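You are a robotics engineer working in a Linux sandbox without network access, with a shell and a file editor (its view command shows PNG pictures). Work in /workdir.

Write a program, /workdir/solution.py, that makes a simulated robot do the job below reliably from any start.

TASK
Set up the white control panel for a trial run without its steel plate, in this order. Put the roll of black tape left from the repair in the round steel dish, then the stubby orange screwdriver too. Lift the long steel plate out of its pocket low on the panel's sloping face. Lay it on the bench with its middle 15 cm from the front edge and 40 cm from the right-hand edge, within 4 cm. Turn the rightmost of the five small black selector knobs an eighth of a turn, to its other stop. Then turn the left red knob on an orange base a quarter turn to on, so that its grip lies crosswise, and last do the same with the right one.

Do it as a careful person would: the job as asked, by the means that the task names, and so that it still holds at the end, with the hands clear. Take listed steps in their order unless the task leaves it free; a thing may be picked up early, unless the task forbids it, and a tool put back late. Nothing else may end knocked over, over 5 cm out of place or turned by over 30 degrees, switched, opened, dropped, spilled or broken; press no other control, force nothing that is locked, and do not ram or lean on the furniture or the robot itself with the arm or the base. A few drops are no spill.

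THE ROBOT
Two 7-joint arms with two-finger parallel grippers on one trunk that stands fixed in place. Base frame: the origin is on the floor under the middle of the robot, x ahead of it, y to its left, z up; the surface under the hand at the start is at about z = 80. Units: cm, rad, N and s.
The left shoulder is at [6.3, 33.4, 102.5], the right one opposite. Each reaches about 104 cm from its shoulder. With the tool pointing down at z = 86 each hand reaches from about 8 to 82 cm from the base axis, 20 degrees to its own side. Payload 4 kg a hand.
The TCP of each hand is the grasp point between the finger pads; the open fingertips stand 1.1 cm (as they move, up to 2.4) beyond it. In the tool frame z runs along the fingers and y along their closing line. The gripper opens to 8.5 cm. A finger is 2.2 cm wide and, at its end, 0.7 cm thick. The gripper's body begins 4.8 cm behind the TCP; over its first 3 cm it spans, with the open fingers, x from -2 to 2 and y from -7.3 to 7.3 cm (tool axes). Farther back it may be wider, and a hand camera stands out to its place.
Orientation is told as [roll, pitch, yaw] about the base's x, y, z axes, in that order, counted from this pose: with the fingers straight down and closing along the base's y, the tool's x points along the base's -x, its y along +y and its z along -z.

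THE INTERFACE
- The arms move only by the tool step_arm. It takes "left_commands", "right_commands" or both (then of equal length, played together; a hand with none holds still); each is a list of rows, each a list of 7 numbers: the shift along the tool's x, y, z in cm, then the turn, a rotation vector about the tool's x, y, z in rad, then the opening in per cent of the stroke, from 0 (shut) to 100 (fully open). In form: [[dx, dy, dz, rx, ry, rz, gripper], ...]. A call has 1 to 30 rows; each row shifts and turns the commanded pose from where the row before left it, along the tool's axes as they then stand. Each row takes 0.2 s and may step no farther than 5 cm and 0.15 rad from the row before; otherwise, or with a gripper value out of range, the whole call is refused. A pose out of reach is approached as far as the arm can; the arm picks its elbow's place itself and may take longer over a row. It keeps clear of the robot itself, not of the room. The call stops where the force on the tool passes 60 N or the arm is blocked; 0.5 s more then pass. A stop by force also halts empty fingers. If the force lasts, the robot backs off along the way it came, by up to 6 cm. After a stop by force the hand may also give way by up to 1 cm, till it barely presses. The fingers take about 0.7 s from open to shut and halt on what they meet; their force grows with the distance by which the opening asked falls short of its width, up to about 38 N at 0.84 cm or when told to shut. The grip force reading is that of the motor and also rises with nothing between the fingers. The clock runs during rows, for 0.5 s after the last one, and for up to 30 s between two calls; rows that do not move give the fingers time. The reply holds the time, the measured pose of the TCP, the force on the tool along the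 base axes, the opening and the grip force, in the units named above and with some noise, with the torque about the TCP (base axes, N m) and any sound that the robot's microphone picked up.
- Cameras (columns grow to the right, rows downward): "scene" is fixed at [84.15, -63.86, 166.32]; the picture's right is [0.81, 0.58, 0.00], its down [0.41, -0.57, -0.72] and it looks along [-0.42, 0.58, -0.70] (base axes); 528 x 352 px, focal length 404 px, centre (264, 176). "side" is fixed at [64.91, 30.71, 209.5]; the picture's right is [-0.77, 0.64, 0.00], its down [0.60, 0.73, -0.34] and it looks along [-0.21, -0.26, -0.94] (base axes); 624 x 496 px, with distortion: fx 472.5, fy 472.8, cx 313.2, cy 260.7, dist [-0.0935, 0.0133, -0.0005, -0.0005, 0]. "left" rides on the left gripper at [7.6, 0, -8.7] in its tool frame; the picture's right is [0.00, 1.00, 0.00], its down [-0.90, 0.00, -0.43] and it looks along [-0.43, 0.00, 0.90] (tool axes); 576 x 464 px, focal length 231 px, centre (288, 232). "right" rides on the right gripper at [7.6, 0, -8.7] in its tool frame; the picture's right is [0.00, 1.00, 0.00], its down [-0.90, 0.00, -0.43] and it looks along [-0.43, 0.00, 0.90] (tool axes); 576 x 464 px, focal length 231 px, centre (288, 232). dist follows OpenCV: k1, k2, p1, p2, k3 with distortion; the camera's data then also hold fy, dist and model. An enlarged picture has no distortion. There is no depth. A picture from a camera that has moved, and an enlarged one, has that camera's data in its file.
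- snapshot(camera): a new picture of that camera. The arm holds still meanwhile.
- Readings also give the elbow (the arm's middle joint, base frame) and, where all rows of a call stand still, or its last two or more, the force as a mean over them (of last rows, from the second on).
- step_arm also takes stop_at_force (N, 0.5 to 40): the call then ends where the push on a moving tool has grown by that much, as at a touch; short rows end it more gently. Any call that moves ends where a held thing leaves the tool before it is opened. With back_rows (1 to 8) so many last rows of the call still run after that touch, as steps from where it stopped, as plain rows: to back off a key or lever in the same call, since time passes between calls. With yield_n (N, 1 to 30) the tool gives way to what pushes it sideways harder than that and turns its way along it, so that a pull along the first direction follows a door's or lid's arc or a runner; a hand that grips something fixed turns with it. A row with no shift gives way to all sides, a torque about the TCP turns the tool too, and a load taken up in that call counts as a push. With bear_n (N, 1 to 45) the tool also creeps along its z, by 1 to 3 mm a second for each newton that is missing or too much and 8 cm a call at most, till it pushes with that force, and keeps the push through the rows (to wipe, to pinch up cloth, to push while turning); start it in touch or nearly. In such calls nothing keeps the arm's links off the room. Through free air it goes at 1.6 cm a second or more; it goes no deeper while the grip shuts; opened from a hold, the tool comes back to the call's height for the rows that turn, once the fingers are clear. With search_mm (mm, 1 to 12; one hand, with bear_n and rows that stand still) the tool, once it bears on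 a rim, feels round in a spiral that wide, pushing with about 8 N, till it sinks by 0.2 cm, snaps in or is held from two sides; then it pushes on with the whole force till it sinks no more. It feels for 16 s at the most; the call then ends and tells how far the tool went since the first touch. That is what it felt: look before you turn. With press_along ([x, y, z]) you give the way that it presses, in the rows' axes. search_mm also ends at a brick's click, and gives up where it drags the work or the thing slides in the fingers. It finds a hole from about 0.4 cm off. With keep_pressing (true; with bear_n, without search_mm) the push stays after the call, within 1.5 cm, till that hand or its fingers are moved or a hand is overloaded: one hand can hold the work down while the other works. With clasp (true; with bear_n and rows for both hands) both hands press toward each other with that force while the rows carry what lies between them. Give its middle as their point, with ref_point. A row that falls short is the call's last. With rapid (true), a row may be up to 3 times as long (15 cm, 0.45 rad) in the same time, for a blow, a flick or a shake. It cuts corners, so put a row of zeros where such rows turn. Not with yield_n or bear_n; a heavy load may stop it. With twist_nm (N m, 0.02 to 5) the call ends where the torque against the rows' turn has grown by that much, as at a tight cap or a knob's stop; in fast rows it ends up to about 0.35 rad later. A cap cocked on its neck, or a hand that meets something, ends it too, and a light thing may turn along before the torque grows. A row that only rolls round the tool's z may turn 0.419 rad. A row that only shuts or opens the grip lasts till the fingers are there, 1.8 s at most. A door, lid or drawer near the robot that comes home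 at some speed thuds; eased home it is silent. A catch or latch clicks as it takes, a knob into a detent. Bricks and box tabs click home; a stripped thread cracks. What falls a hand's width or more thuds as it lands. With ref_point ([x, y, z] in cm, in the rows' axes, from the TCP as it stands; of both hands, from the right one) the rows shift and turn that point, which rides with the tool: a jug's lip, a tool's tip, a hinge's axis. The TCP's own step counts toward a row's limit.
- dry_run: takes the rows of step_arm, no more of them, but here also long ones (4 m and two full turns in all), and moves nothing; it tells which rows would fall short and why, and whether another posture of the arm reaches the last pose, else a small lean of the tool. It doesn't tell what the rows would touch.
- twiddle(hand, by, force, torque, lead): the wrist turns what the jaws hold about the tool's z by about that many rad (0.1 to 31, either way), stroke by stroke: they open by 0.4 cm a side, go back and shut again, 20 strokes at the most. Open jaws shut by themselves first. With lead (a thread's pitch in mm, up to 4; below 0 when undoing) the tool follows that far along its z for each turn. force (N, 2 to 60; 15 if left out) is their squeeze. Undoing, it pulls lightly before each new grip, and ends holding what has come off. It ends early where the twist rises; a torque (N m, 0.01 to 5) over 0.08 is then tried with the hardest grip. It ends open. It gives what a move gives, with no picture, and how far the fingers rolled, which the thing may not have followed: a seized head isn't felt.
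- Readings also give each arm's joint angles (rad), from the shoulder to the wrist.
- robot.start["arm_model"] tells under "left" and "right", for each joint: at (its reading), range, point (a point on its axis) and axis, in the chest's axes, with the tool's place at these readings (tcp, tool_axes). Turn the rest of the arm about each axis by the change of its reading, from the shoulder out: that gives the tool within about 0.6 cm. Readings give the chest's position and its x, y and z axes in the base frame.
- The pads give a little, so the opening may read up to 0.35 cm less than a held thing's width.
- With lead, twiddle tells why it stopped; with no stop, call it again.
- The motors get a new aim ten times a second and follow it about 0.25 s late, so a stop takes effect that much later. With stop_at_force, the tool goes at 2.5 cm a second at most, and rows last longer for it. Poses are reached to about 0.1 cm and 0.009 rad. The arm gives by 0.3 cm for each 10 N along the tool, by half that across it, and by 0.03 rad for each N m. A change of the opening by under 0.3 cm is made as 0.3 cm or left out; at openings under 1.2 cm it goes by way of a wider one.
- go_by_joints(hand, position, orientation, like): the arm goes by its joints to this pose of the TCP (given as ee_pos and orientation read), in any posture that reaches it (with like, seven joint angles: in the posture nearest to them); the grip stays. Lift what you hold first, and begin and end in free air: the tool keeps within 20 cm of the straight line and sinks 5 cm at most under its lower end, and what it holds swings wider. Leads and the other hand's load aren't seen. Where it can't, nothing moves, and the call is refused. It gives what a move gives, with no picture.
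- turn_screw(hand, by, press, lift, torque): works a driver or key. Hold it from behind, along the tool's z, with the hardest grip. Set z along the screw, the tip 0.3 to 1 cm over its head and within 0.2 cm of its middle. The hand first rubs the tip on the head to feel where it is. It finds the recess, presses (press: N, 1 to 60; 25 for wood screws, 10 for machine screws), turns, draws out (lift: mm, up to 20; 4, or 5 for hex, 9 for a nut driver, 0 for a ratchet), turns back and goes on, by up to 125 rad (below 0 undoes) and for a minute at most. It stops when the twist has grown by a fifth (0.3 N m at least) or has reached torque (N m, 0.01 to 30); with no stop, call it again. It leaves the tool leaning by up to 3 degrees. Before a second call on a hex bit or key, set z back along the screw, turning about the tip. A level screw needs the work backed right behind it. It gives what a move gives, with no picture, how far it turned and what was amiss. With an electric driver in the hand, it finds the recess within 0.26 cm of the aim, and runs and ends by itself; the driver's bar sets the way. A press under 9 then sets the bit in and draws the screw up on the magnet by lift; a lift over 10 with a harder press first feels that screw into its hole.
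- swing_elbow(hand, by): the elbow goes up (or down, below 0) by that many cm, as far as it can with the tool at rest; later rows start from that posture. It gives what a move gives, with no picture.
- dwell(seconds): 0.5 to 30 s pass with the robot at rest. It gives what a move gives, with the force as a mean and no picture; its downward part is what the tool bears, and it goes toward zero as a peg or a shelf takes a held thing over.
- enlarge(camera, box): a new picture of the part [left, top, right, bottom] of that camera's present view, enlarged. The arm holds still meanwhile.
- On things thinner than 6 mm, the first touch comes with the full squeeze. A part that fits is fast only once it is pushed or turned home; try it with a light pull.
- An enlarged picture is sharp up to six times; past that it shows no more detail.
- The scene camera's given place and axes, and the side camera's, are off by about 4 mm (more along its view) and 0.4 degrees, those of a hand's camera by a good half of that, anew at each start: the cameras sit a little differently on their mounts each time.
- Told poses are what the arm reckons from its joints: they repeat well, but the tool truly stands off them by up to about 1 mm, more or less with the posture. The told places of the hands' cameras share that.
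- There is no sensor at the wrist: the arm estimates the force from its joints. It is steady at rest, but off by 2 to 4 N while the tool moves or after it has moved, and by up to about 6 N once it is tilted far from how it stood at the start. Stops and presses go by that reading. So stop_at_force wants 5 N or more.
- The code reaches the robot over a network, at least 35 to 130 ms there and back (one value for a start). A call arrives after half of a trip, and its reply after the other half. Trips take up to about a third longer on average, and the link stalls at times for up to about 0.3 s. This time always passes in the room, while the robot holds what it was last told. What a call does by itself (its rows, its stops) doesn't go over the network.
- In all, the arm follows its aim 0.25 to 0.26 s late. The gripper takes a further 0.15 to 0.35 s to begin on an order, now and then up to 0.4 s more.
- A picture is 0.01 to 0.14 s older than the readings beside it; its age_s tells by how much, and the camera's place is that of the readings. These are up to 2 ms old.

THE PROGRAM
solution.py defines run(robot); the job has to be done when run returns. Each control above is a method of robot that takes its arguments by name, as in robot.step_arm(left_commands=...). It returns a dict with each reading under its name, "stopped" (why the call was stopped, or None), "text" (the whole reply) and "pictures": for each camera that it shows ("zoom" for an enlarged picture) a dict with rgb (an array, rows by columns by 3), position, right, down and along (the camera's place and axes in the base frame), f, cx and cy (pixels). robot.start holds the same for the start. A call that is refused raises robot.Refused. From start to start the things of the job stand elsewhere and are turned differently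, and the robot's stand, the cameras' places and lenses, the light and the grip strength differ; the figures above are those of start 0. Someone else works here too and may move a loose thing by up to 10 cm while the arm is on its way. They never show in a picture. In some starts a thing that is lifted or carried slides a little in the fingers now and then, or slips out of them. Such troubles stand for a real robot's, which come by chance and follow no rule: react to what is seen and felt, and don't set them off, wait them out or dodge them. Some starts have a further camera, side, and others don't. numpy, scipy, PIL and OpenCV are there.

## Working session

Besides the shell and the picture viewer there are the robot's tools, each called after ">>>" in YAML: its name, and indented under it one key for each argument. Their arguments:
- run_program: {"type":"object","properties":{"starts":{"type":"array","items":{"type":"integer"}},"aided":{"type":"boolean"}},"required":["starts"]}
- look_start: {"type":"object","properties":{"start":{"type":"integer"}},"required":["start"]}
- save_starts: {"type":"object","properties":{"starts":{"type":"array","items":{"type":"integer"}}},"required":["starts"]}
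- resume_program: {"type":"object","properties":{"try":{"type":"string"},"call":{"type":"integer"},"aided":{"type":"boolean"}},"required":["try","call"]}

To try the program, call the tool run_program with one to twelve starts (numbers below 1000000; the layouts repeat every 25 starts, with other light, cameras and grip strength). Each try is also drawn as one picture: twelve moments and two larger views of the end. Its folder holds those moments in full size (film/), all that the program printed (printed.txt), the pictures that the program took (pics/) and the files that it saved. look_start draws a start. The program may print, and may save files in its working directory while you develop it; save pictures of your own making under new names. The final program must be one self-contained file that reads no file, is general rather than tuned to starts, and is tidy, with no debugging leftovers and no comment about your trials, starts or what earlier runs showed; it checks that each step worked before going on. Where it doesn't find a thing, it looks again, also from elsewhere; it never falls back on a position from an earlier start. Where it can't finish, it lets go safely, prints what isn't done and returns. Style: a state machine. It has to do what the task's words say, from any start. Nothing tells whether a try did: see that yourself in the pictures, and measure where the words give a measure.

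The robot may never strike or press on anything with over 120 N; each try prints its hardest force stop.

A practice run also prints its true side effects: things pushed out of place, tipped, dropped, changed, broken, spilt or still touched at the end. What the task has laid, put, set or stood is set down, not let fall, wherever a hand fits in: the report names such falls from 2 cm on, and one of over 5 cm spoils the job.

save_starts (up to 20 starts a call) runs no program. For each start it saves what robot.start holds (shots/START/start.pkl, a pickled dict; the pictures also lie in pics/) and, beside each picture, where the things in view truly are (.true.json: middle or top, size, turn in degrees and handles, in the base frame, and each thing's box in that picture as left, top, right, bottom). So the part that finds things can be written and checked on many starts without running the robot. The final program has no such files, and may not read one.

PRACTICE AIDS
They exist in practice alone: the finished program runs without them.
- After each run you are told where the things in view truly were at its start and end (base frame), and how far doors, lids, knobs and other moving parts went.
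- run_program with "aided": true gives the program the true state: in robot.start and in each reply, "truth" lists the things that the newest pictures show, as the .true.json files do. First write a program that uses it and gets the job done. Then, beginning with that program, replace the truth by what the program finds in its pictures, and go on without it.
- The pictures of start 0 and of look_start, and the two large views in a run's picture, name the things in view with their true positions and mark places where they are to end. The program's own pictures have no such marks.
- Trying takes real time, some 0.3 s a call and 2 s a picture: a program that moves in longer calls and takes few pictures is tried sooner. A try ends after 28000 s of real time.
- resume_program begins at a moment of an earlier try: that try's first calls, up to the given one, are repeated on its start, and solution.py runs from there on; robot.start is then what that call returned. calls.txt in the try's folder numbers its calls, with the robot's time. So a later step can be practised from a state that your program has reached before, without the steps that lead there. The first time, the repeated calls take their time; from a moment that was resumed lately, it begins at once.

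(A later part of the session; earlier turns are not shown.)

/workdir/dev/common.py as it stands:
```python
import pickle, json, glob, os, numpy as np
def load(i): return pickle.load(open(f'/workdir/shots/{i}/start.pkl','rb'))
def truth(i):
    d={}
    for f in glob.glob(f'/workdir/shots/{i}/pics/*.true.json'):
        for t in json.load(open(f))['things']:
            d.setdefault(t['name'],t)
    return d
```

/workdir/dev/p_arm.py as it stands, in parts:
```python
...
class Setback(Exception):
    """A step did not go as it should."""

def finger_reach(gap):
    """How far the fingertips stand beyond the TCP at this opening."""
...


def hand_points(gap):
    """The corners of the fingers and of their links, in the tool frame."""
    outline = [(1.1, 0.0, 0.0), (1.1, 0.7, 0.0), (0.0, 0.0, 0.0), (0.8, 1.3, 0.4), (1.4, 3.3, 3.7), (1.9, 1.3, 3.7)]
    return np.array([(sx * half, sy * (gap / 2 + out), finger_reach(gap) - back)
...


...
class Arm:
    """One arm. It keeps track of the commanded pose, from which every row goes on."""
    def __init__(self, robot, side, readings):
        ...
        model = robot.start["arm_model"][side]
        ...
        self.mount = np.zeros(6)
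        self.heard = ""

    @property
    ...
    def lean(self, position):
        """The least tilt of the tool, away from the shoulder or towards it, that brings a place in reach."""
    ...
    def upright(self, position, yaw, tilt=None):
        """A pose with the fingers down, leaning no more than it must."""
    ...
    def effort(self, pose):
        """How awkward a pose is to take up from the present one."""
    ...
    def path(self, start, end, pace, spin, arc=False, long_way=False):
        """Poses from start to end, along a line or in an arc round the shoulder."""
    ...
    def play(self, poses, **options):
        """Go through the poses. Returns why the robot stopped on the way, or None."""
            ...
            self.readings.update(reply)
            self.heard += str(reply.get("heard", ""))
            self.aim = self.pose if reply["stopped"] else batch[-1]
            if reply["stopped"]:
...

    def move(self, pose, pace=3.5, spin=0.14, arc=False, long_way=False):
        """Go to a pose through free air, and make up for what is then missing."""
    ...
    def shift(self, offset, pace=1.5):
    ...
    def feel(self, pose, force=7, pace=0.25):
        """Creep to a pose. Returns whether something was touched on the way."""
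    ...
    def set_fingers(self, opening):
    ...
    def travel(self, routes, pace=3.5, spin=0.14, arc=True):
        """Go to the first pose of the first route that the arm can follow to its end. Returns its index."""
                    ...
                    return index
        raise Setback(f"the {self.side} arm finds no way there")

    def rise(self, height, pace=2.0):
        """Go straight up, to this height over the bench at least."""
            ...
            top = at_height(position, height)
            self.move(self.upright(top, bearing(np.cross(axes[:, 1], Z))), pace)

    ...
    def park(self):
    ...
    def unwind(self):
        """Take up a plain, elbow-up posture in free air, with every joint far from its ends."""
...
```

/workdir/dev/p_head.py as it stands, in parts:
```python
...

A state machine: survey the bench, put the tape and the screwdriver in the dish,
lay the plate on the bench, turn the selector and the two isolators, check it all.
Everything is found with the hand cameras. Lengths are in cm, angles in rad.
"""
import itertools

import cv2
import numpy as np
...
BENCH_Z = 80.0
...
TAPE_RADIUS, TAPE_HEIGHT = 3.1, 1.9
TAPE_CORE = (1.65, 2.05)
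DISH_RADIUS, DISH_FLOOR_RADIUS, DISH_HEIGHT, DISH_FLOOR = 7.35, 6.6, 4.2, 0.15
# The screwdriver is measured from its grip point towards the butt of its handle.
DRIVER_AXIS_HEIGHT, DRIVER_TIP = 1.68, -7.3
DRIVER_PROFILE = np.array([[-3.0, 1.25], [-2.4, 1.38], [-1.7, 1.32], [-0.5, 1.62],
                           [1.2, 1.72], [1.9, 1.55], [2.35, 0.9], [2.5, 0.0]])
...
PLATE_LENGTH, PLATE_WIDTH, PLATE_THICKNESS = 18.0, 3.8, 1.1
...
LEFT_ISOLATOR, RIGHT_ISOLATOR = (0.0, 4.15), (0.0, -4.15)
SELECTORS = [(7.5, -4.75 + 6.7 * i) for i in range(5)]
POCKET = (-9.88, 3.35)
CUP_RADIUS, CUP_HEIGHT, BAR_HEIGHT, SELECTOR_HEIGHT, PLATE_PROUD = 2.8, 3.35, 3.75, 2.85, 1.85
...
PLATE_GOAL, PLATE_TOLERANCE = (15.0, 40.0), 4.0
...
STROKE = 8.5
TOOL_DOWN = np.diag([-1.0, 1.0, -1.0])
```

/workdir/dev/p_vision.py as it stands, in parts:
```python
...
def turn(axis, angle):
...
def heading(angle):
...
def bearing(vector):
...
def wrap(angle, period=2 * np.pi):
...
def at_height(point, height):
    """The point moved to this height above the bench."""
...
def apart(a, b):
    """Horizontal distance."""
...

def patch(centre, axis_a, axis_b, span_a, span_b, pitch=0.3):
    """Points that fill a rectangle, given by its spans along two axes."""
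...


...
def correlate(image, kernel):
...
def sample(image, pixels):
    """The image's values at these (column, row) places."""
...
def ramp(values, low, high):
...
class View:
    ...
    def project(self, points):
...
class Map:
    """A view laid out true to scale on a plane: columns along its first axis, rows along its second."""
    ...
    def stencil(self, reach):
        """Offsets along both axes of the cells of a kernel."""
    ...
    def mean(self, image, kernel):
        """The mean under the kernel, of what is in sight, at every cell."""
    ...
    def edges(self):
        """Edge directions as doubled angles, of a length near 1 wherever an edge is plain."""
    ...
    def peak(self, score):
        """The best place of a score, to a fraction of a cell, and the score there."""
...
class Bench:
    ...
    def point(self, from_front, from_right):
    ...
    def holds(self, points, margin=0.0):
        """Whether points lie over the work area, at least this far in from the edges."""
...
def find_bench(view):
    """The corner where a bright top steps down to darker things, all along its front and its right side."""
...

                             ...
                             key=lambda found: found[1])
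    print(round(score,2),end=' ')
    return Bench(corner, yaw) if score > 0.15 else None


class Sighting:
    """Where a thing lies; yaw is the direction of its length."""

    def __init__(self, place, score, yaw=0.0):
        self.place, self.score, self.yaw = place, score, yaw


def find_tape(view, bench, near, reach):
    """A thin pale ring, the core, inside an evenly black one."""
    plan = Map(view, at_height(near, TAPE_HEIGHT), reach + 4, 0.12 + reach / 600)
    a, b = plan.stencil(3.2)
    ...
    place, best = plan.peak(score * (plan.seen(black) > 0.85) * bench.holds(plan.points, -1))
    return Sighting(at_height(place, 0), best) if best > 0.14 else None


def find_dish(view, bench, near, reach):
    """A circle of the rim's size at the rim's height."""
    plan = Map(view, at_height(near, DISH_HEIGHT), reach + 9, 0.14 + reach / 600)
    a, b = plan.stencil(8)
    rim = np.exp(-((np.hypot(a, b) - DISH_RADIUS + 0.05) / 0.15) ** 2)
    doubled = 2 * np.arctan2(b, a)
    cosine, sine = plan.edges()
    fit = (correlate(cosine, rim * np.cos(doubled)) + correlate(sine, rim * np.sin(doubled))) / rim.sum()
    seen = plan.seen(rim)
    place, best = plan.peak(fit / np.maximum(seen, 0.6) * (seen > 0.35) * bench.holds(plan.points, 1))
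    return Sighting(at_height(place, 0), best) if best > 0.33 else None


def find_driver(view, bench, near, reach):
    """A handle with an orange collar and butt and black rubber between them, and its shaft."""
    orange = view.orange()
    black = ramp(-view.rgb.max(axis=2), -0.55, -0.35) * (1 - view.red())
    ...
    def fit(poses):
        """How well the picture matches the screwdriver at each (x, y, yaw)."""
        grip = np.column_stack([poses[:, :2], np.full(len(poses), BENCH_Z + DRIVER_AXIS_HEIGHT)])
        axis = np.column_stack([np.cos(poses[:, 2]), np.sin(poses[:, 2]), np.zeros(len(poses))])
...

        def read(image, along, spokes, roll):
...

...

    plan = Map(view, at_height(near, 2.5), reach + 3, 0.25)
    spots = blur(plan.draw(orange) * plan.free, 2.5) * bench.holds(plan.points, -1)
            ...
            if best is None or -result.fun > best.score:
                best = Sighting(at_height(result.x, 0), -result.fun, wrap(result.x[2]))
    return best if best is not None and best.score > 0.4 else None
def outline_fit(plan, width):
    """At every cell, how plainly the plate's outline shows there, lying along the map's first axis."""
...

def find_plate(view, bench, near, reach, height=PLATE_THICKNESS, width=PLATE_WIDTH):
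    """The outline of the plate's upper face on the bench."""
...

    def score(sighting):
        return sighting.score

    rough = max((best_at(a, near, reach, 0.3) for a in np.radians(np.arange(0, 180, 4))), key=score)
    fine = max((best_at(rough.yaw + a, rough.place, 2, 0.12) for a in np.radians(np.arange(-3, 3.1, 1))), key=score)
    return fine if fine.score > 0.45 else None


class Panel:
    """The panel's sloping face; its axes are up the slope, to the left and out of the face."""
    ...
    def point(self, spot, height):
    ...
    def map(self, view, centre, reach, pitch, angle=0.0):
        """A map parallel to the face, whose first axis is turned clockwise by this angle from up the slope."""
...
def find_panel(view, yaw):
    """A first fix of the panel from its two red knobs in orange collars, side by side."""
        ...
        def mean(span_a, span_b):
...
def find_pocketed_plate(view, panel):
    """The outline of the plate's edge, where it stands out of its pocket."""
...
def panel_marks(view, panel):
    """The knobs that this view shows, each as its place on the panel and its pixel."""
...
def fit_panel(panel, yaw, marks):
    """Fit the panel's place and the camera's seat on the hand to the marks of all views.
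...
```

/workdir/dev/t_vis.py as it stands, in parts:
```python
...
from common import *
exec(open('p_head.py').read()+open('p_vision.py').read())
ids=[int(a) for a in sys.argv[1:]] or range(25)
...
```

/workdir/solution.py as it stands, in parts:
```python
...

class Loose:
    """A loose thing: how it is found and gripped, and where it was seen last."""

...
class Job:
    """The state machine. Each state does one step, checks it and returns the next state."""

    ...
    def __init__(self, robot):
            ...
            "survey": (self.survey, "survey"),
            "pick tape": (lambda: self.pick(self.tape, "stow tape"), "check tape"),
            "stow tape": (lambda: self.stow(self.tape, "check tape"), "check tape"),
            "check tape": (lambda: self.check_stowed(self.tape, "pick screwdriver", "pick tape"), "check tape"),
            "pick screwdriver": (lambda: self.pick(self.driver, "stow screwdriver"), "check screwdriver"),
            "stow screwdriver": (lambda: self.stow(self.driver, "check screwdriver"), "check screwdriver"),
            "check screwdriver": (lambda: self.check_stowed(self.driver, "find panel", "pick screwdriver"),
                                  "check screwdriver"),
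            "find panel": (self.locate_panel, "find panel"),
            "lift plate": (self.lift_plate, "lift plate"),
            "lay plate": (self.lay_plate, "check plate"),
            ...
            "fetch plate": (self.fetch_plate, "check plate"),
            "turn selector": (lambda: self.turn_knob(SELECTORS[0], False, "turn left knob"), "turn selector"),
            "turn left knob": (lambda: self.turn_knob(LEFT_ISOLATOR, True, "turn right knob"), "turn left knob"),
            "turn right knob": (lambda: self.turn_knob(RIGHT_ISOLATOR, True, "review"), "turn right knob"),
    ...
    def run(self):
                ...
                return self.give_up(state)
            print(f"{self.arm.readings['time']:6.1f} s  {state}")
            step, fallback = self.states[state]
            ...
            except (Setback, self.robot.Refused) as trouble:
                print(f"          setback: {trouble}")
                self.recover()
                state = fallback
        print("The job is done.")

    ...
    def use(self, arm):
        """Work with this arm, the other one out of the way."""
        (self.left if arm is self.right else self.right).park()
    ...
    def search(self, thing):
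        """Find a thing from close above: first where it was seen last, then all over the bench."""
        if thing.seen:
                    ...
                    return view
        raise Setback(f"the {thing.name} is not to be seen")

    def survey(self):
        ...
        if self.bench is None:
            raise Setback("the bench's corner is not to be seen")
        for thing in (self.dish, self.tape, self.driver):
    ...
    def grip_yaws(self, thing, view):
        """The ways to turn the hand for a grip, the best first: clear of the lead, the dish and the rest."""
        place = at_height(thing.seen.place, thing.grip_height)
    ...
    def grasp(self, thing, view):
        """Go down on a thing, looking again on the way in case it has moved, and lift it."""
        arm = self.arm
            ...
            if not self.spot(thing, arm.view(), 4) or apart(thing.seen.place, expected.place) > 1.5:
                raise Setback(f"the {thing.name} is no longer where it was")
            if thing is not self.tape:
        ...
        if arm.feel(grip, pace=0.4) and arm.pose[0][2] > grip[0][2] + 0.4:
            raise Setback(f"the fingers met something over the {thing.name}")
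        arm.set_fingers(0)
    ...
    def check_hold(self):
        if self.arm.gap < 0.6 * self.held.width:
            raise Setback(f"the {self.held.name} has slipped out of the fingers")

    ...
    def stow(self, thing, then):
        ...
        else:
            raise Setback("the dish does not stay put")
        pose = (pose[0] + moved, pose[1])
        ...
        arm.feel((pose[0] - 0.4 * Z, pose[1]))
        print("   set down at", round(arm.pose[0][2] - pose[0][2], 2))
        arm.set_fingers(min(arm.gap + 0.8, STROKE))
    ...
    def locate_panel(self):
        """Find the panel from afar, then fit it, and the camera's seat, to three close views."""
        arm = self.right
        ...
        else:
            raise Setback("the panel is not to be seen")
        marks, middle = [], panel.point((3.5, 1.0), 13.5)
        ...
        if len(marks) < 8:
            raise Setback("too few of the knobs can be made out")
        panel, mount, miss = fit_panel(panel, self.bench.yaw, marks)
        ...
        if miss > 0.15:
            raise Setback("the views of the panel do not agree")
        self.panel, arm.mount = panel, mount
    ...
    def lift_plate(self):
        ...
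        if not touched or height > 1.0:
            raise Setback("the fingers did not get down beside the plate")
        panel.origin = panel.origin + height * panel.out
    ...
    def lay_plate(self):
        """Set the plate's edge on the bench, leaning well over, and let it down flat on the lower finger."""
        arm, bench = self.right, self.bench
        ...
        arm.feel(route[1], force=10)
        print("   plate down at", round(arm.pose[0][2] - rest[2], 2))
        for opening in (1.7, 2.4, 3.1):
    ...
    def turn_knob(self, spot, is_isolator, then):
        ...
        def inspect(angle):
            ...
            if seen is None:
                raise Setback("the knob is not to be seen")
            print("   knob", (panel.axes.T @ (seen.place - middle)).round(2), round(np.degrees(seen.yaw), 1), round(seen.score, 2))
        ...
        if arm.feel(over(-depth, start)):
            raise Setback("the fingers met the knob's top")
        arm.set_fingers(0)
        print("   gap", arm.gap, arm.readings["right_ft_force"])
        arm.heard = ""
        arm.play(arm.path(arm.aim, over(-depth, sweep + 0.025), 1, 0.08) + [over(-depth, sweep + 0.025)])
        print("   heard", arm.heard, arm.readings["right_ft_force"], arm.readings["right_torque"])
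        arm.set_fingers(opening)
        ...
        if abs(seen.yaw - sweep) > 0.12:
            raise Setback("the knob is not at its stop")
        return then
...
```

```bash
cd /workdir/dev && python3 - <<'E'
s=open('p_head.py').read()
s=s.replace("DISH_RADIUS, DISH_FLOOR_RADIUS, DISH_HEIGHT, DISH_FLOOR = 7.35, 6.6, 4.2, 0.15",
"DISH_RADIUS, DISH_HEIGHT = 7.35, 4.2\nDISH_FLOOR_RADIUS, DISH_FLOOR_HEIGHT = 6.2, 1.4")
open('p_head.py','w').write(s)

s=open('p_vision.py').read()
s=s.replace("    print(round(score,2),end=' ')\n","")
s=s.replace('''    """Where a thing lies; yaw is the direction of its length."""''','''    """Where a thing lies, as the point under it on what it rests on; yaw is the direction of its length."""''')
s=s.replace("plan = Map(view, at_height(near, TAPE_HEIGHT), reach + 4, 0.12 + reach / 600)","plan = Map(view, near + TAPE_HEIGHT * Z, reach + 4, 0.12 + reach / 600)")
s=s.replace("return Sighting(at_height(place, 0), best) if best > 0.14 else None","return Sighting(place - TAPE_HEIGHT * Z, best) if best > 0.14 else None")
old=s[s.index('def find_dish('):s.index('def find_driver(')]
new='''def find_dish(view, bench, near, reach):
    """A circle of the rim's size at the rim's height, with the darker wall inside it."""
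    plan = Map(view, near + DISH_HEIGHT * Z, reach + 9, 0.14 + reach / 600)
    a, b = plan.stencil(8)
    radius, doubled = np.hypot(a, b), 2 * np.arctan2(b, a)
    rim = np.exp(-((radius - DISH_RADIUS + 0.05) / 0.15) ** 2)
    cosine, sine = plan.edges()
    fit = (correlate(cosine, rim * np.cos(doubled)) + correlate(sine, rim * np.sin(doubled))) / rim.sum()
    seen = plan.seen(rim)
    wall = plan.mean(plan.gray, (radius > DISH_FLOOR_RADIUS) & (radius < DISH_RADIUS - 0.2))
    place, best = plan.peak(fit / np.maximum(seen, 0.6) * (seen > 0.35) * ramp(-wall, -0.85, -0.65)
                            * bench.holds(plan.points, 1))
    return Sighting(place - DISH_HEIGHT * Z, best) if best > 0.45 else None


'''
s=s.replace(old,new)
s=s.replace("np.full(len(poses), BENCH_Z + DRIVER_AXIS_HEIGHT)","np.full(len(poses), near[2] + DRIVER_AXIS_HEIGHT)")
s=s.replace("plan = Map(view, at_height(near, 2.5), reach + 3, 0.25)","plan = Map(view, near + 2.5 * Z, reach + 3, 0.25)")
s=s.replace("best = Sighting(at_height(result.x, 0), -result.fun, wrap(result.x[2]))","best = Sighting(np.append(result.x[:2], near[2]), -result.fun, wrap(result.x[2]))")
old=s[s.index('def find_plate('):s.index('class Panel:')]
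new='''def find_plate(view, bench, near, reach):
    """The outline of the plate's upper face, whether it lies flat or stands on its long edge."""
    def best_at(width, yaw, centre, reach, pitch):
        top = (PLATE_WIDTH + PLATE_THICKNESS - width) * Z
        plan = Map(view, centre + top, reach + 10, pitch, (heading(yaw), heading(yaw + np.pi / 2)))
        place, score = plan.peak(outline_fit(plan, width) * bench.holds(plan.points, 1))
        return Sighting(place - top, score, yaw, on_edge=width == PLATE_THICKNESS)

    def search(width):
        rough = best_of(best_at(width, a, near, reach, 0.3) for a in np.radians(np.arange(0, 180, 4)))
        return best_of(best_at(width, rough.yaw + a, rough.place, 2, 0.12) for a in np.radians(np.arange(-3, 3.1, 1)))

    flat = search(PLATE_WIDTH)
    return flat if flat.score > 0.45 else None


'''
s=s.replace(old,new)
s=s.replace('''    def __init__(self, place, score, yaw=0.0):
        self.place, self.score, self.yaw = place, score, yaw
''','''    def __init__(self, place, score=0.0, yaw=0.0, on_edge=False):
        self.place, self.score, self.yaw, self.on_edge = place, score, yaw, on_edge


def best_of(sightings):
    return max(filter(None, sightings), key=lambda seen: seen.score, default=None)
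''')
s=s.replace('''    def score(sighting):
        return sighting.score

    rough = max(map(best_at, np.radians(np.arange(-18, 64, 9))), key=score)
    fine = max(map(best_at, rough.yaw + np.radians(np.arange(-6, 6.1, 1.5))), key=score)
''','''    rough = best_of(map(best_at, np.radians(np.arange(-18, 64, 9))))
    fine = best_of(map(best_at, rough.yaw + np.radians(np.arange(-6, 6.1, 1.5))))
''')
open('p_vision.py','w').write(s)

s=open('p_arm.py').read()
s=s.replace("outline = [(1.1, 0.0, 0.0), (1.1, 0.7, 0.0), (0.0, 0.0, 0.0), (0.8, 1.3, 0.4), (1.4, 3.3, 3.7), (1.9, 1.3, 3.7)]",
"outline = [(1.1, 0.0, 0.0), (1.1, 0.7, 0.0), (0.8, 1.35, 0.4), (0.0, 1.35, 0.4), (1.1, 1.4, 2.4),\n               (1.9, 1.6, 3.8), (1.4, 3.3, 4.2)]")
open('p_arm.py','w').write(s)
E
cat > p_job.py <<'E'


# --------------------------------------------------------------------- job

class Loose:
    """A loose thing: how it is found and gripped, and where it was seen last."""

    def __init__(self, name, finder, width=0.0, opening=0.0, tip_height=0.0, body=None):
        self.name, self.finder = name, finder
        self.width, self.opening, self.tip_height, self.body = width, opening, tip_height, body
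        self.seen = None

    @property
    def grip_height(self):
        return self.tip_height + finger_reach(self.width)


def tape_body():
    """Points on the tape's lower rim, from the point under its middle."""
    return np.array([TAPE_RADIUS * heading(a) for a in np.radians(np.arange(0, 360, 20))])


def driver_body():
    """Points on the screwdriver's outline, from the point under its grip, its butt along x."""
    outline = np.vstack([DRIVER_PROFILE, [(along, 0.15) for along in np.linspace(DRIVER_TIP, -3.6, 7)]])
    flanks = [(along, side * radius, DRIVER_AXIS_HEIGHT) for along, radius in outline for side in (-1, 1)]
    return np.array(flanks + [(0.8, 0.0, 0.0)])


def wall_radius(points):
    """The dish's inner radius at the height of these points."""
    return np.interp(points[..., 2] - BENCH_Z, (DISH_FLOOR_HEIGHT, DISH_HEIGHT), (DISH_FLOOR_RADIUS, DISH_RADIUS - 0.3))


def room_inside(points, dish):
    """How far points are from the dish's wall, on its inside or above it."""
    return np.maximum(wall_radius(points) - spread(points, dish), 2.5 * (points[..., 2] - BENCH_Z - DISH_HEIGHT - 0.3))


def room_outside(points, centre, radius, height):
    """How far points are from an upright cylinder."""
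    return np.maximum(spread(points, centre) - radius, points[..., 2] - centre[2] - height)


class Job:
    """The state machine. Each state does one step, checks it and returns the next state."""

    CARRY, HOVER, LOOK, OVERVIEW = 6.2, 11.0, 19.0, 32.0
    TRIES = 8

    def __init__(self, robot):
        self.robot = robot
        readings = dict(robot.start)
        self.left, self.right = Arm(robot, "left", readings), Arm(robot, "right", readings)
        self.arm = self.right
        self.tape = Loose("tape", find_tape, 2 * TAPE_RADIUS, STROKE, 0.55, tape_body())
        self.driver = Loose("screwdriver", find_driver, 3.3, 6.0, 0.6, driver_body())
        self.plate = Loose("plate", find_plate, PLATE_WIDTH, 6.2, 0.2)
        self.dish = Loose("dish", find_dish)
        self.bench = self.panel = self.view = self.held = self.grip = None
        self.looks = 0
        # The parts of the job in their order, each with the state that it begins in and, after a setback, goes on from.
        self.parts = {
            "survey the bench": "survey",
            "put the tape in the dish": "find tape",
            "put the screwdriver in the dish": "find screwdriver",
            "measure the panel": "find panel",
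            "lay the plate on the bench": "find plate",
            "turn the rightmost selector": "turn selector",
            "turn the left red knob on": "turn left knob",
            "turn the right red knob on": "turn right knob",
            "check that it all holds": "review",
        }
        self.done = set()
        self.states = {
            "survey": self.survey,
            "find tape": lambda: self.find(self.tape),
            "pick tape": lambda: self.pick(self.tape),
            "put tape": lambda: self.stow(self.tape),
            "find screwdriver": lambda: self.find(self.driver),
            "pick screwdriver": lambda: self.pick(self.driver),
            "put screwdriver": lambda: self.stow(self.driver),
            "find panel": self.locate_panel,
            "find plate": self.locate_plate,
            "lift plate": self.lift_plate,
            "pick plate": lambda: self.pick(self.plate),
            "put plate": self.lay_plate,
            "turn selector": lambda: self.turn_knob(SELECTOR, SELECTORS[0]),
            "turn left knob": lambda: self.turn_knob(ISOLATOR, LEFT_ISOLATOR),
            "turn right knob": lambda: self.turn_knob(ISOLATOR, RIGHT_ISOLATOR),
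            "review": self.review,
        }

    @property
    def remaining(self):
        return [part for part in self.parts if part not in self.done]

    def resume(self):
        """The state to go on in: put down what is held, or else take up the first part that is not done."""
        if self.held:
            return f"put {self.held.name}"
        return self.parts[self.remaining[0]] if self.remaining else "done"

    def finish_part(self):
        self.done.add(self.remaining[0])
        return self.resume()

    def run(self):
        state, visits = self.resume(), dict.fromkeys(self.states, 0)
        while state != "done":
            visits[state] += 1
            if visits[state] > self.TRIES:
                self.give_up()
                return
            print(f"{self.arm.readings['time']:6.1f} s  {state}")
            try:
                state = self.states[state]()
            except (Setback, self.robot.Refused) as trouble:
                print(f"          setback: {trouble}")
                self.recover(isinstance(trouble, OutOfReach))
                state = self.resume()
        print("The job is done.")

    def recover(self, unwind=False):
        """Back out into free air, with empty fingers opened a little first."""
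        arm = self.arm
        try:
            if not self.holding():
                self.held = None
                arm.set_fingers(min(arm.gap + 1.0, STROKE))
            arm.aim = arm.pose
            arm.feel((arm.aim[0] - 5 * arm.aim[1][:, 2], arm.aim[1]), force=20, pace=0.5)
            if unwind:
                arm.unwind()
        except (Setback, self.robot.Refused) as trouble:
            print(f"          while backing out: {trouble}")

    def give_up(self):
        """Set down whatever is held, draw back and tell what is left."""
        arm = self.arm
        try:
            if self.holding():
                place = self.bench.point(*PLATE_GOAL)
                arm.move((at_height(place, max(arm.aim[0][2] - BENCH_Z, self.HOVER)), arm.aim[1]), 2.0)
                arm.feel((at_height(place, 1), arm.aim[1]), pace=0.4)
                self.let_go()
            self.recover()
        except (Setback, self.robot.Refused) as trouble:
            print(f"          while letting go: {trouble}")
        print("Not done: " + "; ".join(self.remaining) + ".")

    # -- looking

    def use(self, arm):
        """Work with this arm, the other one out of the way."""
        (self.left if arm is self.right else self.right).park()
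        self.arm = arm

    def best_arm(self, *places):
        """The arm that gets down to these places with the least tilt."""
        def strain(arm):
            return sum(abs(arm.lean(at_height(place, height))) for place in places for height in (2.5, self.HOVER))
        return min(self.right, self.left, key=lambda arm: strain(arm) + 0.15 * (arm is not self.arm))

    def look_down(self, point, height, afresh=False):
        """Take a picture with the hand's camera over a point of the bench; afresh, with the hand turned."""
        arm = self.arm
        arm.rise(self.HOVER)
        if not self.held:
            arm.opening = STROKE
        poses = [arm.upright(at_height(point + 4.5 * heading(yaw), height), yaw)
                 for yaw in np.radians(np.arange(0, 360, 30))]
        poses = [pose for pose in poses if not afresh or pose[1][:, 0] @ arm.aim[1][:, 0] < 0.3]
        arm.travel([pose] for pose in sorted(poses, key=arm.effort))
        return arm.view()

    def spot(self, thing, view, reach=14):
        """Look for a thing in a picture: round where it was seen last, and in the dish if that is near."""
        near, seen = at_height(thing.seen.place, 0), None
        if thing in (self.tape, self.driver) and self.dish.seen and apart(near, self.dish.seen.place) < 25:
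            if self.spot(self.dish, view):
                floor = at_height(self.dish.seen.place, DISH_FLOOR_HEIGHT)
                seen = thing.finder(view, self.bench, floor, 4)
                seen = seen if seen and apart(seen.place, floor) < DISH_FLOOR_RADIUS else None
        seen = seen or thing.finder(view, self.bench, near, reach)
        LOG(thing.name, seen)
        thing.seen = seen or thing.seen
        return seen is not None

    def search(self, thing):
        """Find a thing from close above: first where it was seen last, then all over the bench."""
        if thing.seen:
            for afresh in (False, True):
                view = self.look_down(thing.seen.place, self.LOOK, afresh)
                if self.spot(thing, view):
                    return view
        stations = [self.bench.point(back, left) for back, left in ((12, 18), (12, 46), (28, 18), (28, 46), (18, 72))]
        if thing.seen:
            stations.sort(key=lambda station: apart(station, thing.seen.place))
        for station in stations:
            if not self.held:
                self.use(self.best_arm(station))
            seen = thing.finder(self.look_down(station, self.OVERVIEW), self.bench, station, 30)
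            if seen:
                thing.seen = seen
                view = self.look_down(seen.place, self.LOOK)
                if self.spot(thing, view, 5):
                    return view
        raise Setback(f"the {thing.name} is not to be seen")

    def survey(self):
        """Find the bench's corner, on which two views have to agree, and the things on the bench."""
        views, fixes = [], []
        for arm, place in ((self.right, None), (self.left, None), (self.right, (30, -24)),
                           (self.right, (38, -36)), (self.right, (32, -10)), (self.right, (26, -40))):
            if place:
                self.use(arm)
            views.append(self.look_down(np.array([*place, BENCH_Z]), self.OVERVIEW) if place else arm.view())
            fix = find_bench(views[-1])
            self.bench = next((other for other in fixes if fix and apart(fix.corner, other.corner) < 1.5), None)
            if self.bench:
                break
            fixes += [fix] if fix else []
        else:
            raise Setback("the bench's corner is not to be seen")
        for thing in (self.dish, self.tape, self.driver):
            thing.seen = best_of(thing.finder(view, self.bench, self.bench.point(20, 42), 44) for view in views[:2])
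            if thing.seen is None:
                self.search(thing)
        return self.finish_part()

    # -- gripping

    def holding(self):
        return self.held is not None and self.arm.gap > 0.6 * self.grip.width

    def check_hold(self):
        if not self.holding():
            raise Setback(f"the {self.held.name} has slipped out of the fingers")

    def close_on(self, thing, width):
        """Shut the fingers, check what they hold and note how it sits in them."""
        arm = self.arm
        arm.set_fingers(0)
        if abs(arm.gap - width) > 0.3 + 0.06 * width:
            raise Setback(f"the fingers are {arm.gap:.1f} cm apart, not on the {thing.name}")
        position, axes = arm.pose
        body = None
        if thing.body is not None:
            yaw = yaw_of(axes) + (np.pi if np.cos(thing.seen.yaw - yaw_of(axes)) < 0 else 0)
            offset = axes.T @ (thing.seen.place - position) * (1, 0, 1)
            body = offset + thing.body @ turn(Z, yaw).T @ axes
        self.held, self.grip = thing, Grip(width, body)

    def let_go(self):
        self.arm.set_fingers(min(self.arm.gap + 0.8, STROKE))
        self.held = None

    def grip_yaws(self, thing):
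        """The ways to turn the hand for a grip, the best first: clear of the lead, the dish and the rest."""
        view, place = self.view, thing.seen.place + thing.grip_height * Z
        dark = ramp(-view.rgb.max(axis=2), -0.36, -0.26) * view.free

        def cost(yaw):
            pose = self.arm.upright(place, yaw)
            feet = np.vstack([patch(at_height(place, 0.6), heading(yaw), side * heading(yaw + np.pi / 2), (-1.8, 1.8),
                                    (thing.opening / 2 - 0.2, thing.opening / 2 + 2.2)) for side in (-1, 1)])
            clutter = np.mean(sample(dark, view.project(feet)) * self.bench.holds(feet, 0.7))
            hand = place + hand_points(thing.opening) @ pose[1].T
            room = room_outside(hand, self.dish.seen.place, DISH_RADIUS, DISH_HEIGHT).min()
            camera_back = (place + 10 * pose[1][:, 0] - self.bench.corner) @ self.bench.back
            return self.arm.effort(pose) + 40 * clutter + 3 * max(1.0 - room, 0) + 0.3 * max(camera_back - 38, 0)

        if thing is self.tape:
            return sorted(np.radians(np.arange(0, 360, 15)), key=cost)
        return sorted([thing.seen.yaw, thing.seen.yaw + np.pi], key=cost)

    def pick(self, thing):
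        """Go down on a thing, looking again on the way in case it has moved, and lift it."""
        arm = self.arm
        arm.opening = thing.opening

        def route(yaw):
            place = thing.seen.place
            return [arm.upright(place + 2.5 * heading(yaw) + self.HOVER * Z, yaw),
                    arm.upright(place + (thing.grip_height + 4.2) * Z, yaw),
                    arm.upright(place + thing.grip_height * Z, yaw)]

        yaws, expected = self.grip_yaws(thing), thing.seen
        yaw = yaws[arm.travel(map(route, yaws))]
        if not self.spot(thing, arm.view()) or apart(thing.seen.place, expected.place) > 1.5:
            raise Setback(f"the {thing.name} is no longer where it was")
        if thing is not self.tape:
            yaw += wrap(thing.seen.yaw - yaw, np.pi)
        _, above, grip = route(yaw)
        arm.move(above, 2.0)
        if arm.feel(grip, pace=0.4) and arm.pose[0][2] > grip[0][2] + 0.4:
            raise Setback(f"the fingers met something over the {thing.name}")
        self.close_on(thing, thing.width)
        arm.move(arm.upright(grip[0] + self.CARRY * Z, yaw), 1.0)
        self.check_hold()
        return self.resume()

    # -- the tape and the screwdriver

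    def in_dish(self, thing):
        return apart(thing.seen.place, self.dish.seen.place) < DISH_FLOOR_RADIUS

    def find(self, thing):
        if not self.in_dish(thing):
            self.use(self.best_arm(thing.seen.place, self.dish.seen.place))
        self.view = self.search(thing)
        return self.finish_part() if self.in_dish(thing) else f"pick {thing.name}"

    def stow_poses(self, thing):
        """Poses that set the held thing on the dish's floor, the best first.

        The tape goes against the wall, which leaves room for the screwdriver and the fingers beside it.
        """
        arm, dish = self.arm, self.dish.seen.place
        points = np.vstack([self.grip.body, hand_points(thing.width + 0.7)])
        places = patch(at_height(dish, 0), X, Y, (-4.6, 4.6), (-4.6, 4.6), 0.2)
        places = places[spread(places, dish) < 4.7]
        outward = heading(bearing(dish - arm.shoulder))
        tilt = max((arm.lean(at_height(dish + side * outward, 3.7)) for side in (-4.5, 4.5)), key=abs)
        ranked = []
        for yaw in np.radians(np.arange(0, 360, 10)):
            axes = arm.upright(dish, yaw, tilt)[1]
            offsets = points @ axes.T
            positions = places + (DISH_FLOOR_HEIGHT - offsets[:len(self.grip.body), 2].min()) * Z
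            world = positions[:, None] + offsets
            wall = room_inside(world, dish).min(axis=1)
            if thing is self.tape:
                aside = spread(world[:, :len(self.grip.body)].mean(axis=1), dish)
                hand = room_inside(world[:, len(self.grip.body):], dish).min(axis=1)
                merit = np.minimum(4 * (wall - 0.1), 0) + aside + 0.5 * np.minimum(hand, 0.8)
            else:
                tape = room_outside(world, self.tape.seen.place, TAPE_RADIUS, TAPE_HEIGHT + 1).min(axis=1)
                merit = 3 * np.minimum(wall + 0.3, tape)
            best = np.argmax(merit)
            pose = (positions[best], axes)
            ranked.append((merit[best] - 0.3 * arm.effort(pose), pose, merit[best]))
        ranked.sort(key=lambda entry: -entry[0])
        DBG("merit", [round(e[2], 2) for e in ranked[:4]], "tilt", round(np.degrees(tilt)))
        return [entry[1] for entry in ranked]

    def stow(self, thing):
        """Carry the held thing to the dish, look at the dish once more and set the thing down in it."""
        arm = self.arm

        def route(pose):
            over = pose[0] + (self.CARRY - DISH_FLOOR_HEIGHT) * Z
            return [(over + 7 * heading(yaw_of(pose[1])), pose[1]), (over, pose[1]), pose]

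        for _ in range(4):
            poses, planned = self.stow_poses(thing), (self.dish.seen.place, self.tape.seen.place)
            pose = poses[arm.travel(map(route, poses), 2.5, 0.12)]
            self.check_hold()
            view = arm.view()
            if not self.spot(self.dish, view):
                view = self.search(self.dish)
            moved = self.dish.seen.place - planned[0]
            if thing is self.driver:
                self.tape.seen.place = self.tape.seen.place + moved
                self.spot(self.tape, view, 3)
                if not self.in_dish(self.tape):
                    self.tape.seen.place = planned[1] + moved
                moved = (self.tape.seen.place - planned[1] + moved) / 2 * (1, 1, 0)
            if np.linalg.norm(moved) < 0.8:
                break
        else:
            raise Setback("the dish does not stay put")
        position, axes = pose = (pose[0] + moved, pose[1])
        arm.move(route(pose)[1], 2.0)
        self.check_hold()
        thing.seen = Sighting(at_height(position, DISH_FLOOR_HEIGHT))
        arm.feel((position - 0.5 * Z, axes), pace=0.35)
        DBG("set down at", round(arm.pose[0][2] - position[2], 2), arm.pose[0])
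        self.check_hold()
        if arm.pose[0][2] > position[2] + 1.6:
            raise Setback(f"the {thing.name} does not get down into the dish")
        self.let_go()
        arm.move(route(pose)[1], 1.0)
        return self.resume()

    # -- the plate

    def locate_panel(self):
        """Find the panel from afar, then fit it, and the camera's seat, to three close views."""
        arm = self.right
        self.use(arm)
        arm.rise(self.LOOK)
        arm.opening = STROKE
        level = Panel(np.zeros(3), self.bench.yaw)
        for left in (28, 48, 12):
            place = at_height(self.bench.point(27, left), 34)
            arm.travel([(place, level.tool(roll))] for roll in np.radians([180, 135, 225, 90]))
            panel = find_panel(arm.view(), self.bench.yaw)
            if panel:
                break
        else:
            raise Setback("the panel is not to be seen")
        marks, middle = [], panel.point((3.5, 1.0), 13.5)
        for roll in np.radians([270, 180, 90]):
            tool = panel.tool(roll)
            arm.travel([[(middle - 6.5 * tool[:, 0], tool)]])
            marks += panel_marks(arm.view(), panel)
        if len(marks) < 8:
            raise Setback("too few of the knobs can be made out")
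        panel, mount, miss = fit_panel(panel, self.bench.yaw, marks)
        DBG("panel", len(marks), (panel.origin - self.bench.corner).round(2), round(panel.yaw, 4), mount.round(4), round(miss, 3))
        if miss > 0.15:
            raise Setback("the views of the panel do not agree")
        self.panel, arm.mount = panel, mount
        return self.finish_part()

    def plate_at_goal(self):
        return apart(self.plate.seen.place, self.bench.point(*PLATE_GOAL)) < PLATE_TOLERANCE - 1

    def locate_plate(self):
        """Until it has been lifted, the plate is looked for in its pocket; after that, on the bench first."""
        if self.plate.seen is None:
            return "lift plate"
        try:
            self.view = self.search(self.plate)
        except Setback:
            self.plate.seen = None
            raise
        return self.finish_part() if self.plate_at_goal() else "pick plate"

    def lift_plate(self):
        """Pinch the plate where it stands out of its pocket and draw it out, square to the face."""
        arm, panel = self.right, self.panel
        self.use(arm)
        tool, opening = panel.tool(np.pi / 2), 3.4
        arm.opening = STROKE
        arm.rise(self.LOOK)
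        arm.travel([[(panel.point(POCKET, 19) - 4 * tool[:, 0], tool), (panel.point(POCKET, 2), tool)]])
        seen = find_pocketed_plate(arm.view(), panel)
        LOG("pocket", seen)
        below = Sighting(at_height(panel.point(POCKET, 0) - 14 * self.bench.back, 0))
        if seen is None:
            self.plate.seen = below
            raise Setback("the plate is not in its pocket")
        foot = seen.place - PLATE_PROUD * panel.out

        def over(tip_height):
            return foot + (tip_height + finger_reach(opening)) * panel.out, tool

        arm.opening = opening
        arm.move(over(3.5), 2.5)
        touched = arm.feel(over(-0.9))
        face = (arm.pose[0] - over(0)[0]) @ panel.out
        DBG("face at", round(face, 2))
        if not touched or face > 1.0:
            raise Setback("the fingers did not get down beside the plate")
        arm.play(arm.path(arm.aim, over(face + 0.3), 0.5, 0.03))
        self.close_on(self.plate, PLATE_THICKNESS)
        arm.play(arm.path(arm.aim, over(face + 3.0), 0.5, 0.03))
        self.check_hold()
        self.plate.seen = below
        arm.move(over(face + 8.2), 1.0)
        arm.move((arm.aim[0] - 9 * self.bench.back - 3 * Z, turn(panel.left, np.radians(25)) @ tool), 2.0, 0.1)
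        self.check_hold()
        return self.resume()

    def plate_places(self):
        """Middles near the plate's goal, each with the direction of the plate's width, the best first."""
        goal = self.bench.point(*PLATE_GOAL)

        def cost(choice):
            middle, yaw = choice
            swept = patch(middle, heading(yaw), heading(yaw + np.pi / 2), (-2.5, 7), (-9, 9), 1)
            room = spread(swept, self.dish.seen.place).min() - DISH_RADIUS
            return apart(middle, goal) + abs(yaw - self.bench.yaw) + 3 * max(2 - room, 0)

        middles = [goal] + [goal + 1.8 * heading(a) for a in np.radians(np.arange(0, 360, 45))]
        return sorted(itertools.product(middles, self.bench.yaw + np.radians(np.arange(-90, 91, 30))), key=cost)

    def lay_plate(self):
        arm, places = self.arm, self.plate_places()
        if self.grip.width == PLATE_THICKNESS:
            self.lower_plate_from_edge(places)
        else:
            def route(choice, flip):
                middle, yaw = choice
                return [arm.upright(at_height(middle, self.plate.grip_height + up), yaw + flip)
                        for up in (self.CARRY, -0.5)]

            routes = [route(choice, flip) for choice in places for flip in (np.pi / 2, -np.pi / 2)]
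            over, down = routes[arm.travel(routes, 2.0, 0.1, arc=False)]
            self.check_hold()
            self.plate.seen = Sighting(at_height(down[0], 0))
            arm.feel(down, force=10, pace=0.35)
            self.let_go()
            arm.move(over, 1.5)
        return self.resume()

    def lower_plate_from_edge(self, places):
        """Set the plate's edge on the bench, leaning well over, and let it down flat on the lower finger."""
        arm = self.arm

        def route(choice):
            middle, yaw = choice
            away = heading(yaw)
            tool = turn(np.cross(Z, away), np.radians(45)) @ turn(Z, yaw - np.pi / 2) @ TOOL_DOWN
            rest = at_height(middle + 1.2 * away, 3.75)
            return [(rest + 4.5 * Z, tool), (rest - 1.0 * Z, tool), (rest + 4 * away, tool)]

        middle, yaw = choice = places[arm.travel(map(route, places), 2.0, 0.1, arc=False)]
        self.check_hold()
        self.plate.seen = Sighting(middle)
        arm.feel(route(choice)[1], force=10, pace=0.3)
        DBG("plate down at", round(arm.pose[0][2] - BENCH_Z - 3.75, 2))
        for opening in (1.7, 2.4, 3.1):
            arm.set_fingers(opening)
        self.held = None
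        arm.shift(3.5 * heading(yaw) + 0.35 * Z, 0.35)
        arm.shift(2 * heading(yaw) + 7 * Z)

    # -- the knobs

    def turn_knob(self, knob, spot):
        """Grip a knob by its bar, roll it clockwise to its stop and look whether it stays there."""
        arm, panel = self.right, self.panel
        self.use(arm)
        middle = panel.point(spot, knob.top)

        def over(tip_height, angle):
            return middle + (tip_height + finger_reach(knob.opening)) * panel.out, panel.tool(np.pi + angle)

        def inspect(angle):
            position, tool = over(5, angle)
            arm.travel([[(position - 4 * tool[:, 0], tool), over(-knob.depth, angle), over(-knob.depth, knob.sweep)]])
            seen = knob.finder(arm.view(zoom=True), panel, spot)
            if seen is None:
                raise Setback("the knob is not to be seen")
            DBG("knob", (panel.axes.T @ (seen.place - middle)).round(2), round(np.degrees(seen.yaw), 1), round(seen.score, 2))
            return seen

        if (arm.aim[0] - panel.origin) @ panel.out > 20:
            arm.rise(self.LOOK)
            arm.travel([[over(11, 0)]])
        arm.opening = knob.opening
        seen = inspect(0)
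        if abs(seen.yaw - knob.sweep) > 0.12:
            start = seen.yaw if abs(seen.yaw) > 0.12 else 0.0
            middle = seen.place + ((middle - seen.place) @ panel.out) * panel.out
            arm.move(over(1.0, start), 2.0)
            if arm.feel(over(-knob.depth, start)):
                raise Setback("the fingers met the knob's top")
            arm.set_fingers(0)
            if abs(arm.gap - knob.width) > 0.5:
                raise Setback(f"the fingers are {arm.gap:.1f} cm apart, not on the knob")
            stop = over(-knob.depth, knob.sweep + 0.025)
            arm.play(arm.path(arm.aim, stop, 1, 0.08) + [stop])
            DBG("gap", arm.gap, arm.readings.get("heard"), arm.readings["right_ft_force"], arm.readings["right_torque"])
            arm.set_fingers(knob.opening)
            arm.move(over(2.0, knob.sweep), 0.8)
            if abs(inspect(knob.sweep).yaw - knob.sweep) > 0.12:
                raise Setback("the knob is not at its stop")
        return self.finish_part()

    def review(self):
        """Look over the plate and the dish once more, and end with both hands well clear."""
        arm = self.right
        if (arm.aim[0] - self.panel.origin) @ self.panel.out < 20:
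            arm.shift(10 * self.panel.out, 3.0)
        self.search(self.plate)
        view = self.search(self.dish)
        for thing in (self.tape, self.driver):
            if not (self.spot(thing, view) and self.in_dish(thing)):
                self.search(thing)
            if not self.in_dish(thing):
                self.done.discard(f"put the {thing.name} in the dish")
        if not self.plate_at_goal():
            self.done.discard("lay the plate on the bench")
        return self.finish_part() if len(self.remaining) == 1 else self.resume()


def run(robot):
    Job(robot).run()
E
python3 - <<'E'
s=open('/workdir/dev/p_job.py').read()
s=s.replace('''class Loose:
''','''# How a thing sits in the fingers: their gap, and points on its outline in the tool frame.
Grip = namedtuple("Grip", "width body")
# A kind of knob: the height of its bar's top, how deep, how wide and from what opening it is gripped, and its turn.
Knob = namedtuple("Knob", "finder top depth width opening sweep")
SELECTOR = Knob(find_selector, SELECTOR_HEIGHT, 1.1, 0.85, 2.2, np.pi / 4)
ISOLATOR = Knob(find_isolator, BAR_HEIGHT, 1.2, 1.5, 2.4, np.pi / 2)


class Loose:
''',1)
open('/workdir/dev/p_job.py','w').write(s)
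s=open('/workdir/dev/p_head.py').read()
s=s.replace("import itertools\n","import itertools\nfrom collections import namedtuple\n")
open('/workdir/dev/p_head.py','w').write(s)
s=open('/workdir/dev/p_vision.py').read()
s=s.replace('''def patch(centre''','''def spread(points, centre):
    """Horizontal distances of many points from a centre."""
    return np.linalg.norm((points - centre)[..., :2], axis=-1)


def yaw_of(axes):
    """The yaw of a tool that points down."""
    return bearing(np.cross(axes[:, 1], Z))


def patch(centre''',1)
open('/workdir/dev/p_vision.py','w').write(s)
s=open('/workdir/dev/p_arm.py').read()
s=s.replace('''def finger_reach''','''class OutOfReach(Setback):
    """The arm cannot get somewhere from its present posture."""


def finger_reach''',1)
s=s.replace('raise Setback(f"the {self.side} arm finds no way there")','raise OutOfReach(f"the {self.side} arm finds no way there")')
s=s.replace('bearing(np.cross(axes[:, 1], Z))','yaw_of(axes)')
s=s.replace('''        self.heard = ""\n''','').replace('''            self.heard += str(reply.get("heard", ""))\n''','')
open('/workdir/dev/p_arm.py','w').write(s)
E
cat > x_dbg.py <<'E'


def DBG(*a):
    print("      .", *a)


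def LOG(name, seen):
    print("      ~", name, None if seen is None else (seen.place.round(2).tolist(), round(float(seen.score), 2), round(float(np.degrees(seen.yaw)))))
E
cat > build.sh <<'E'
cd /workdir/dev
if [ "$1" = final ]; then
  cat p_head.py p_vision.py p_arm.py p_job.py | grep -vE '^\s*(DBG|LOG)\(' > ../solution.py
else
  cat p_head.py p_vision.py p_arm.py p_job.py x_dbg.py $@ > ../solution.py
fi
python3 -m py_compile ../solution.py && wc -l ../solution.py
E
sh build.sh; python3 -m pyflakes ../solution.py; python3 t_vis.py 0 13 24
```

```text
1324 ../solution.py
 0 bench [ 0.4 -0.2]  0.0 0.4s | r tape 0.5,-0.8 s0.14 dish 0.5,-0.2 s0.81 scre 0.2,-0.8 s0.52 y3 | l tape 0.5,-0.2 s0.28 dish 0.3,-0.3 s0.66 scre -0.2,-0.1 s0.60 y1 5.2s
13 bench [ 0.2 -0.2]  1.0 0.3s | r tape -0.3,-0.0 s0.34 dish 0.1,-0.0 s0.80 scre -0.2,-0.5 s0.63 y-0 | l tape -0.1,-0.2 s0.36 dish -0.5,-0.8 s0.57 scre -0.1,-0.4 s0.54 y-1 5.1s
24 bench [-0.2  0.4]  0.0 0.3s | r tape -0.1,-0.2 s0.32 dish -0.1,-0.0 s0.87 scre -0.5,0.1 s0.68 y171 | l tape -0.3,0.3 s0.34 dish -0.2,0.7 s0.68 scre -0.7,0.6 s0.52 y2 5.2s
python3.13: No module named pyflakes
```

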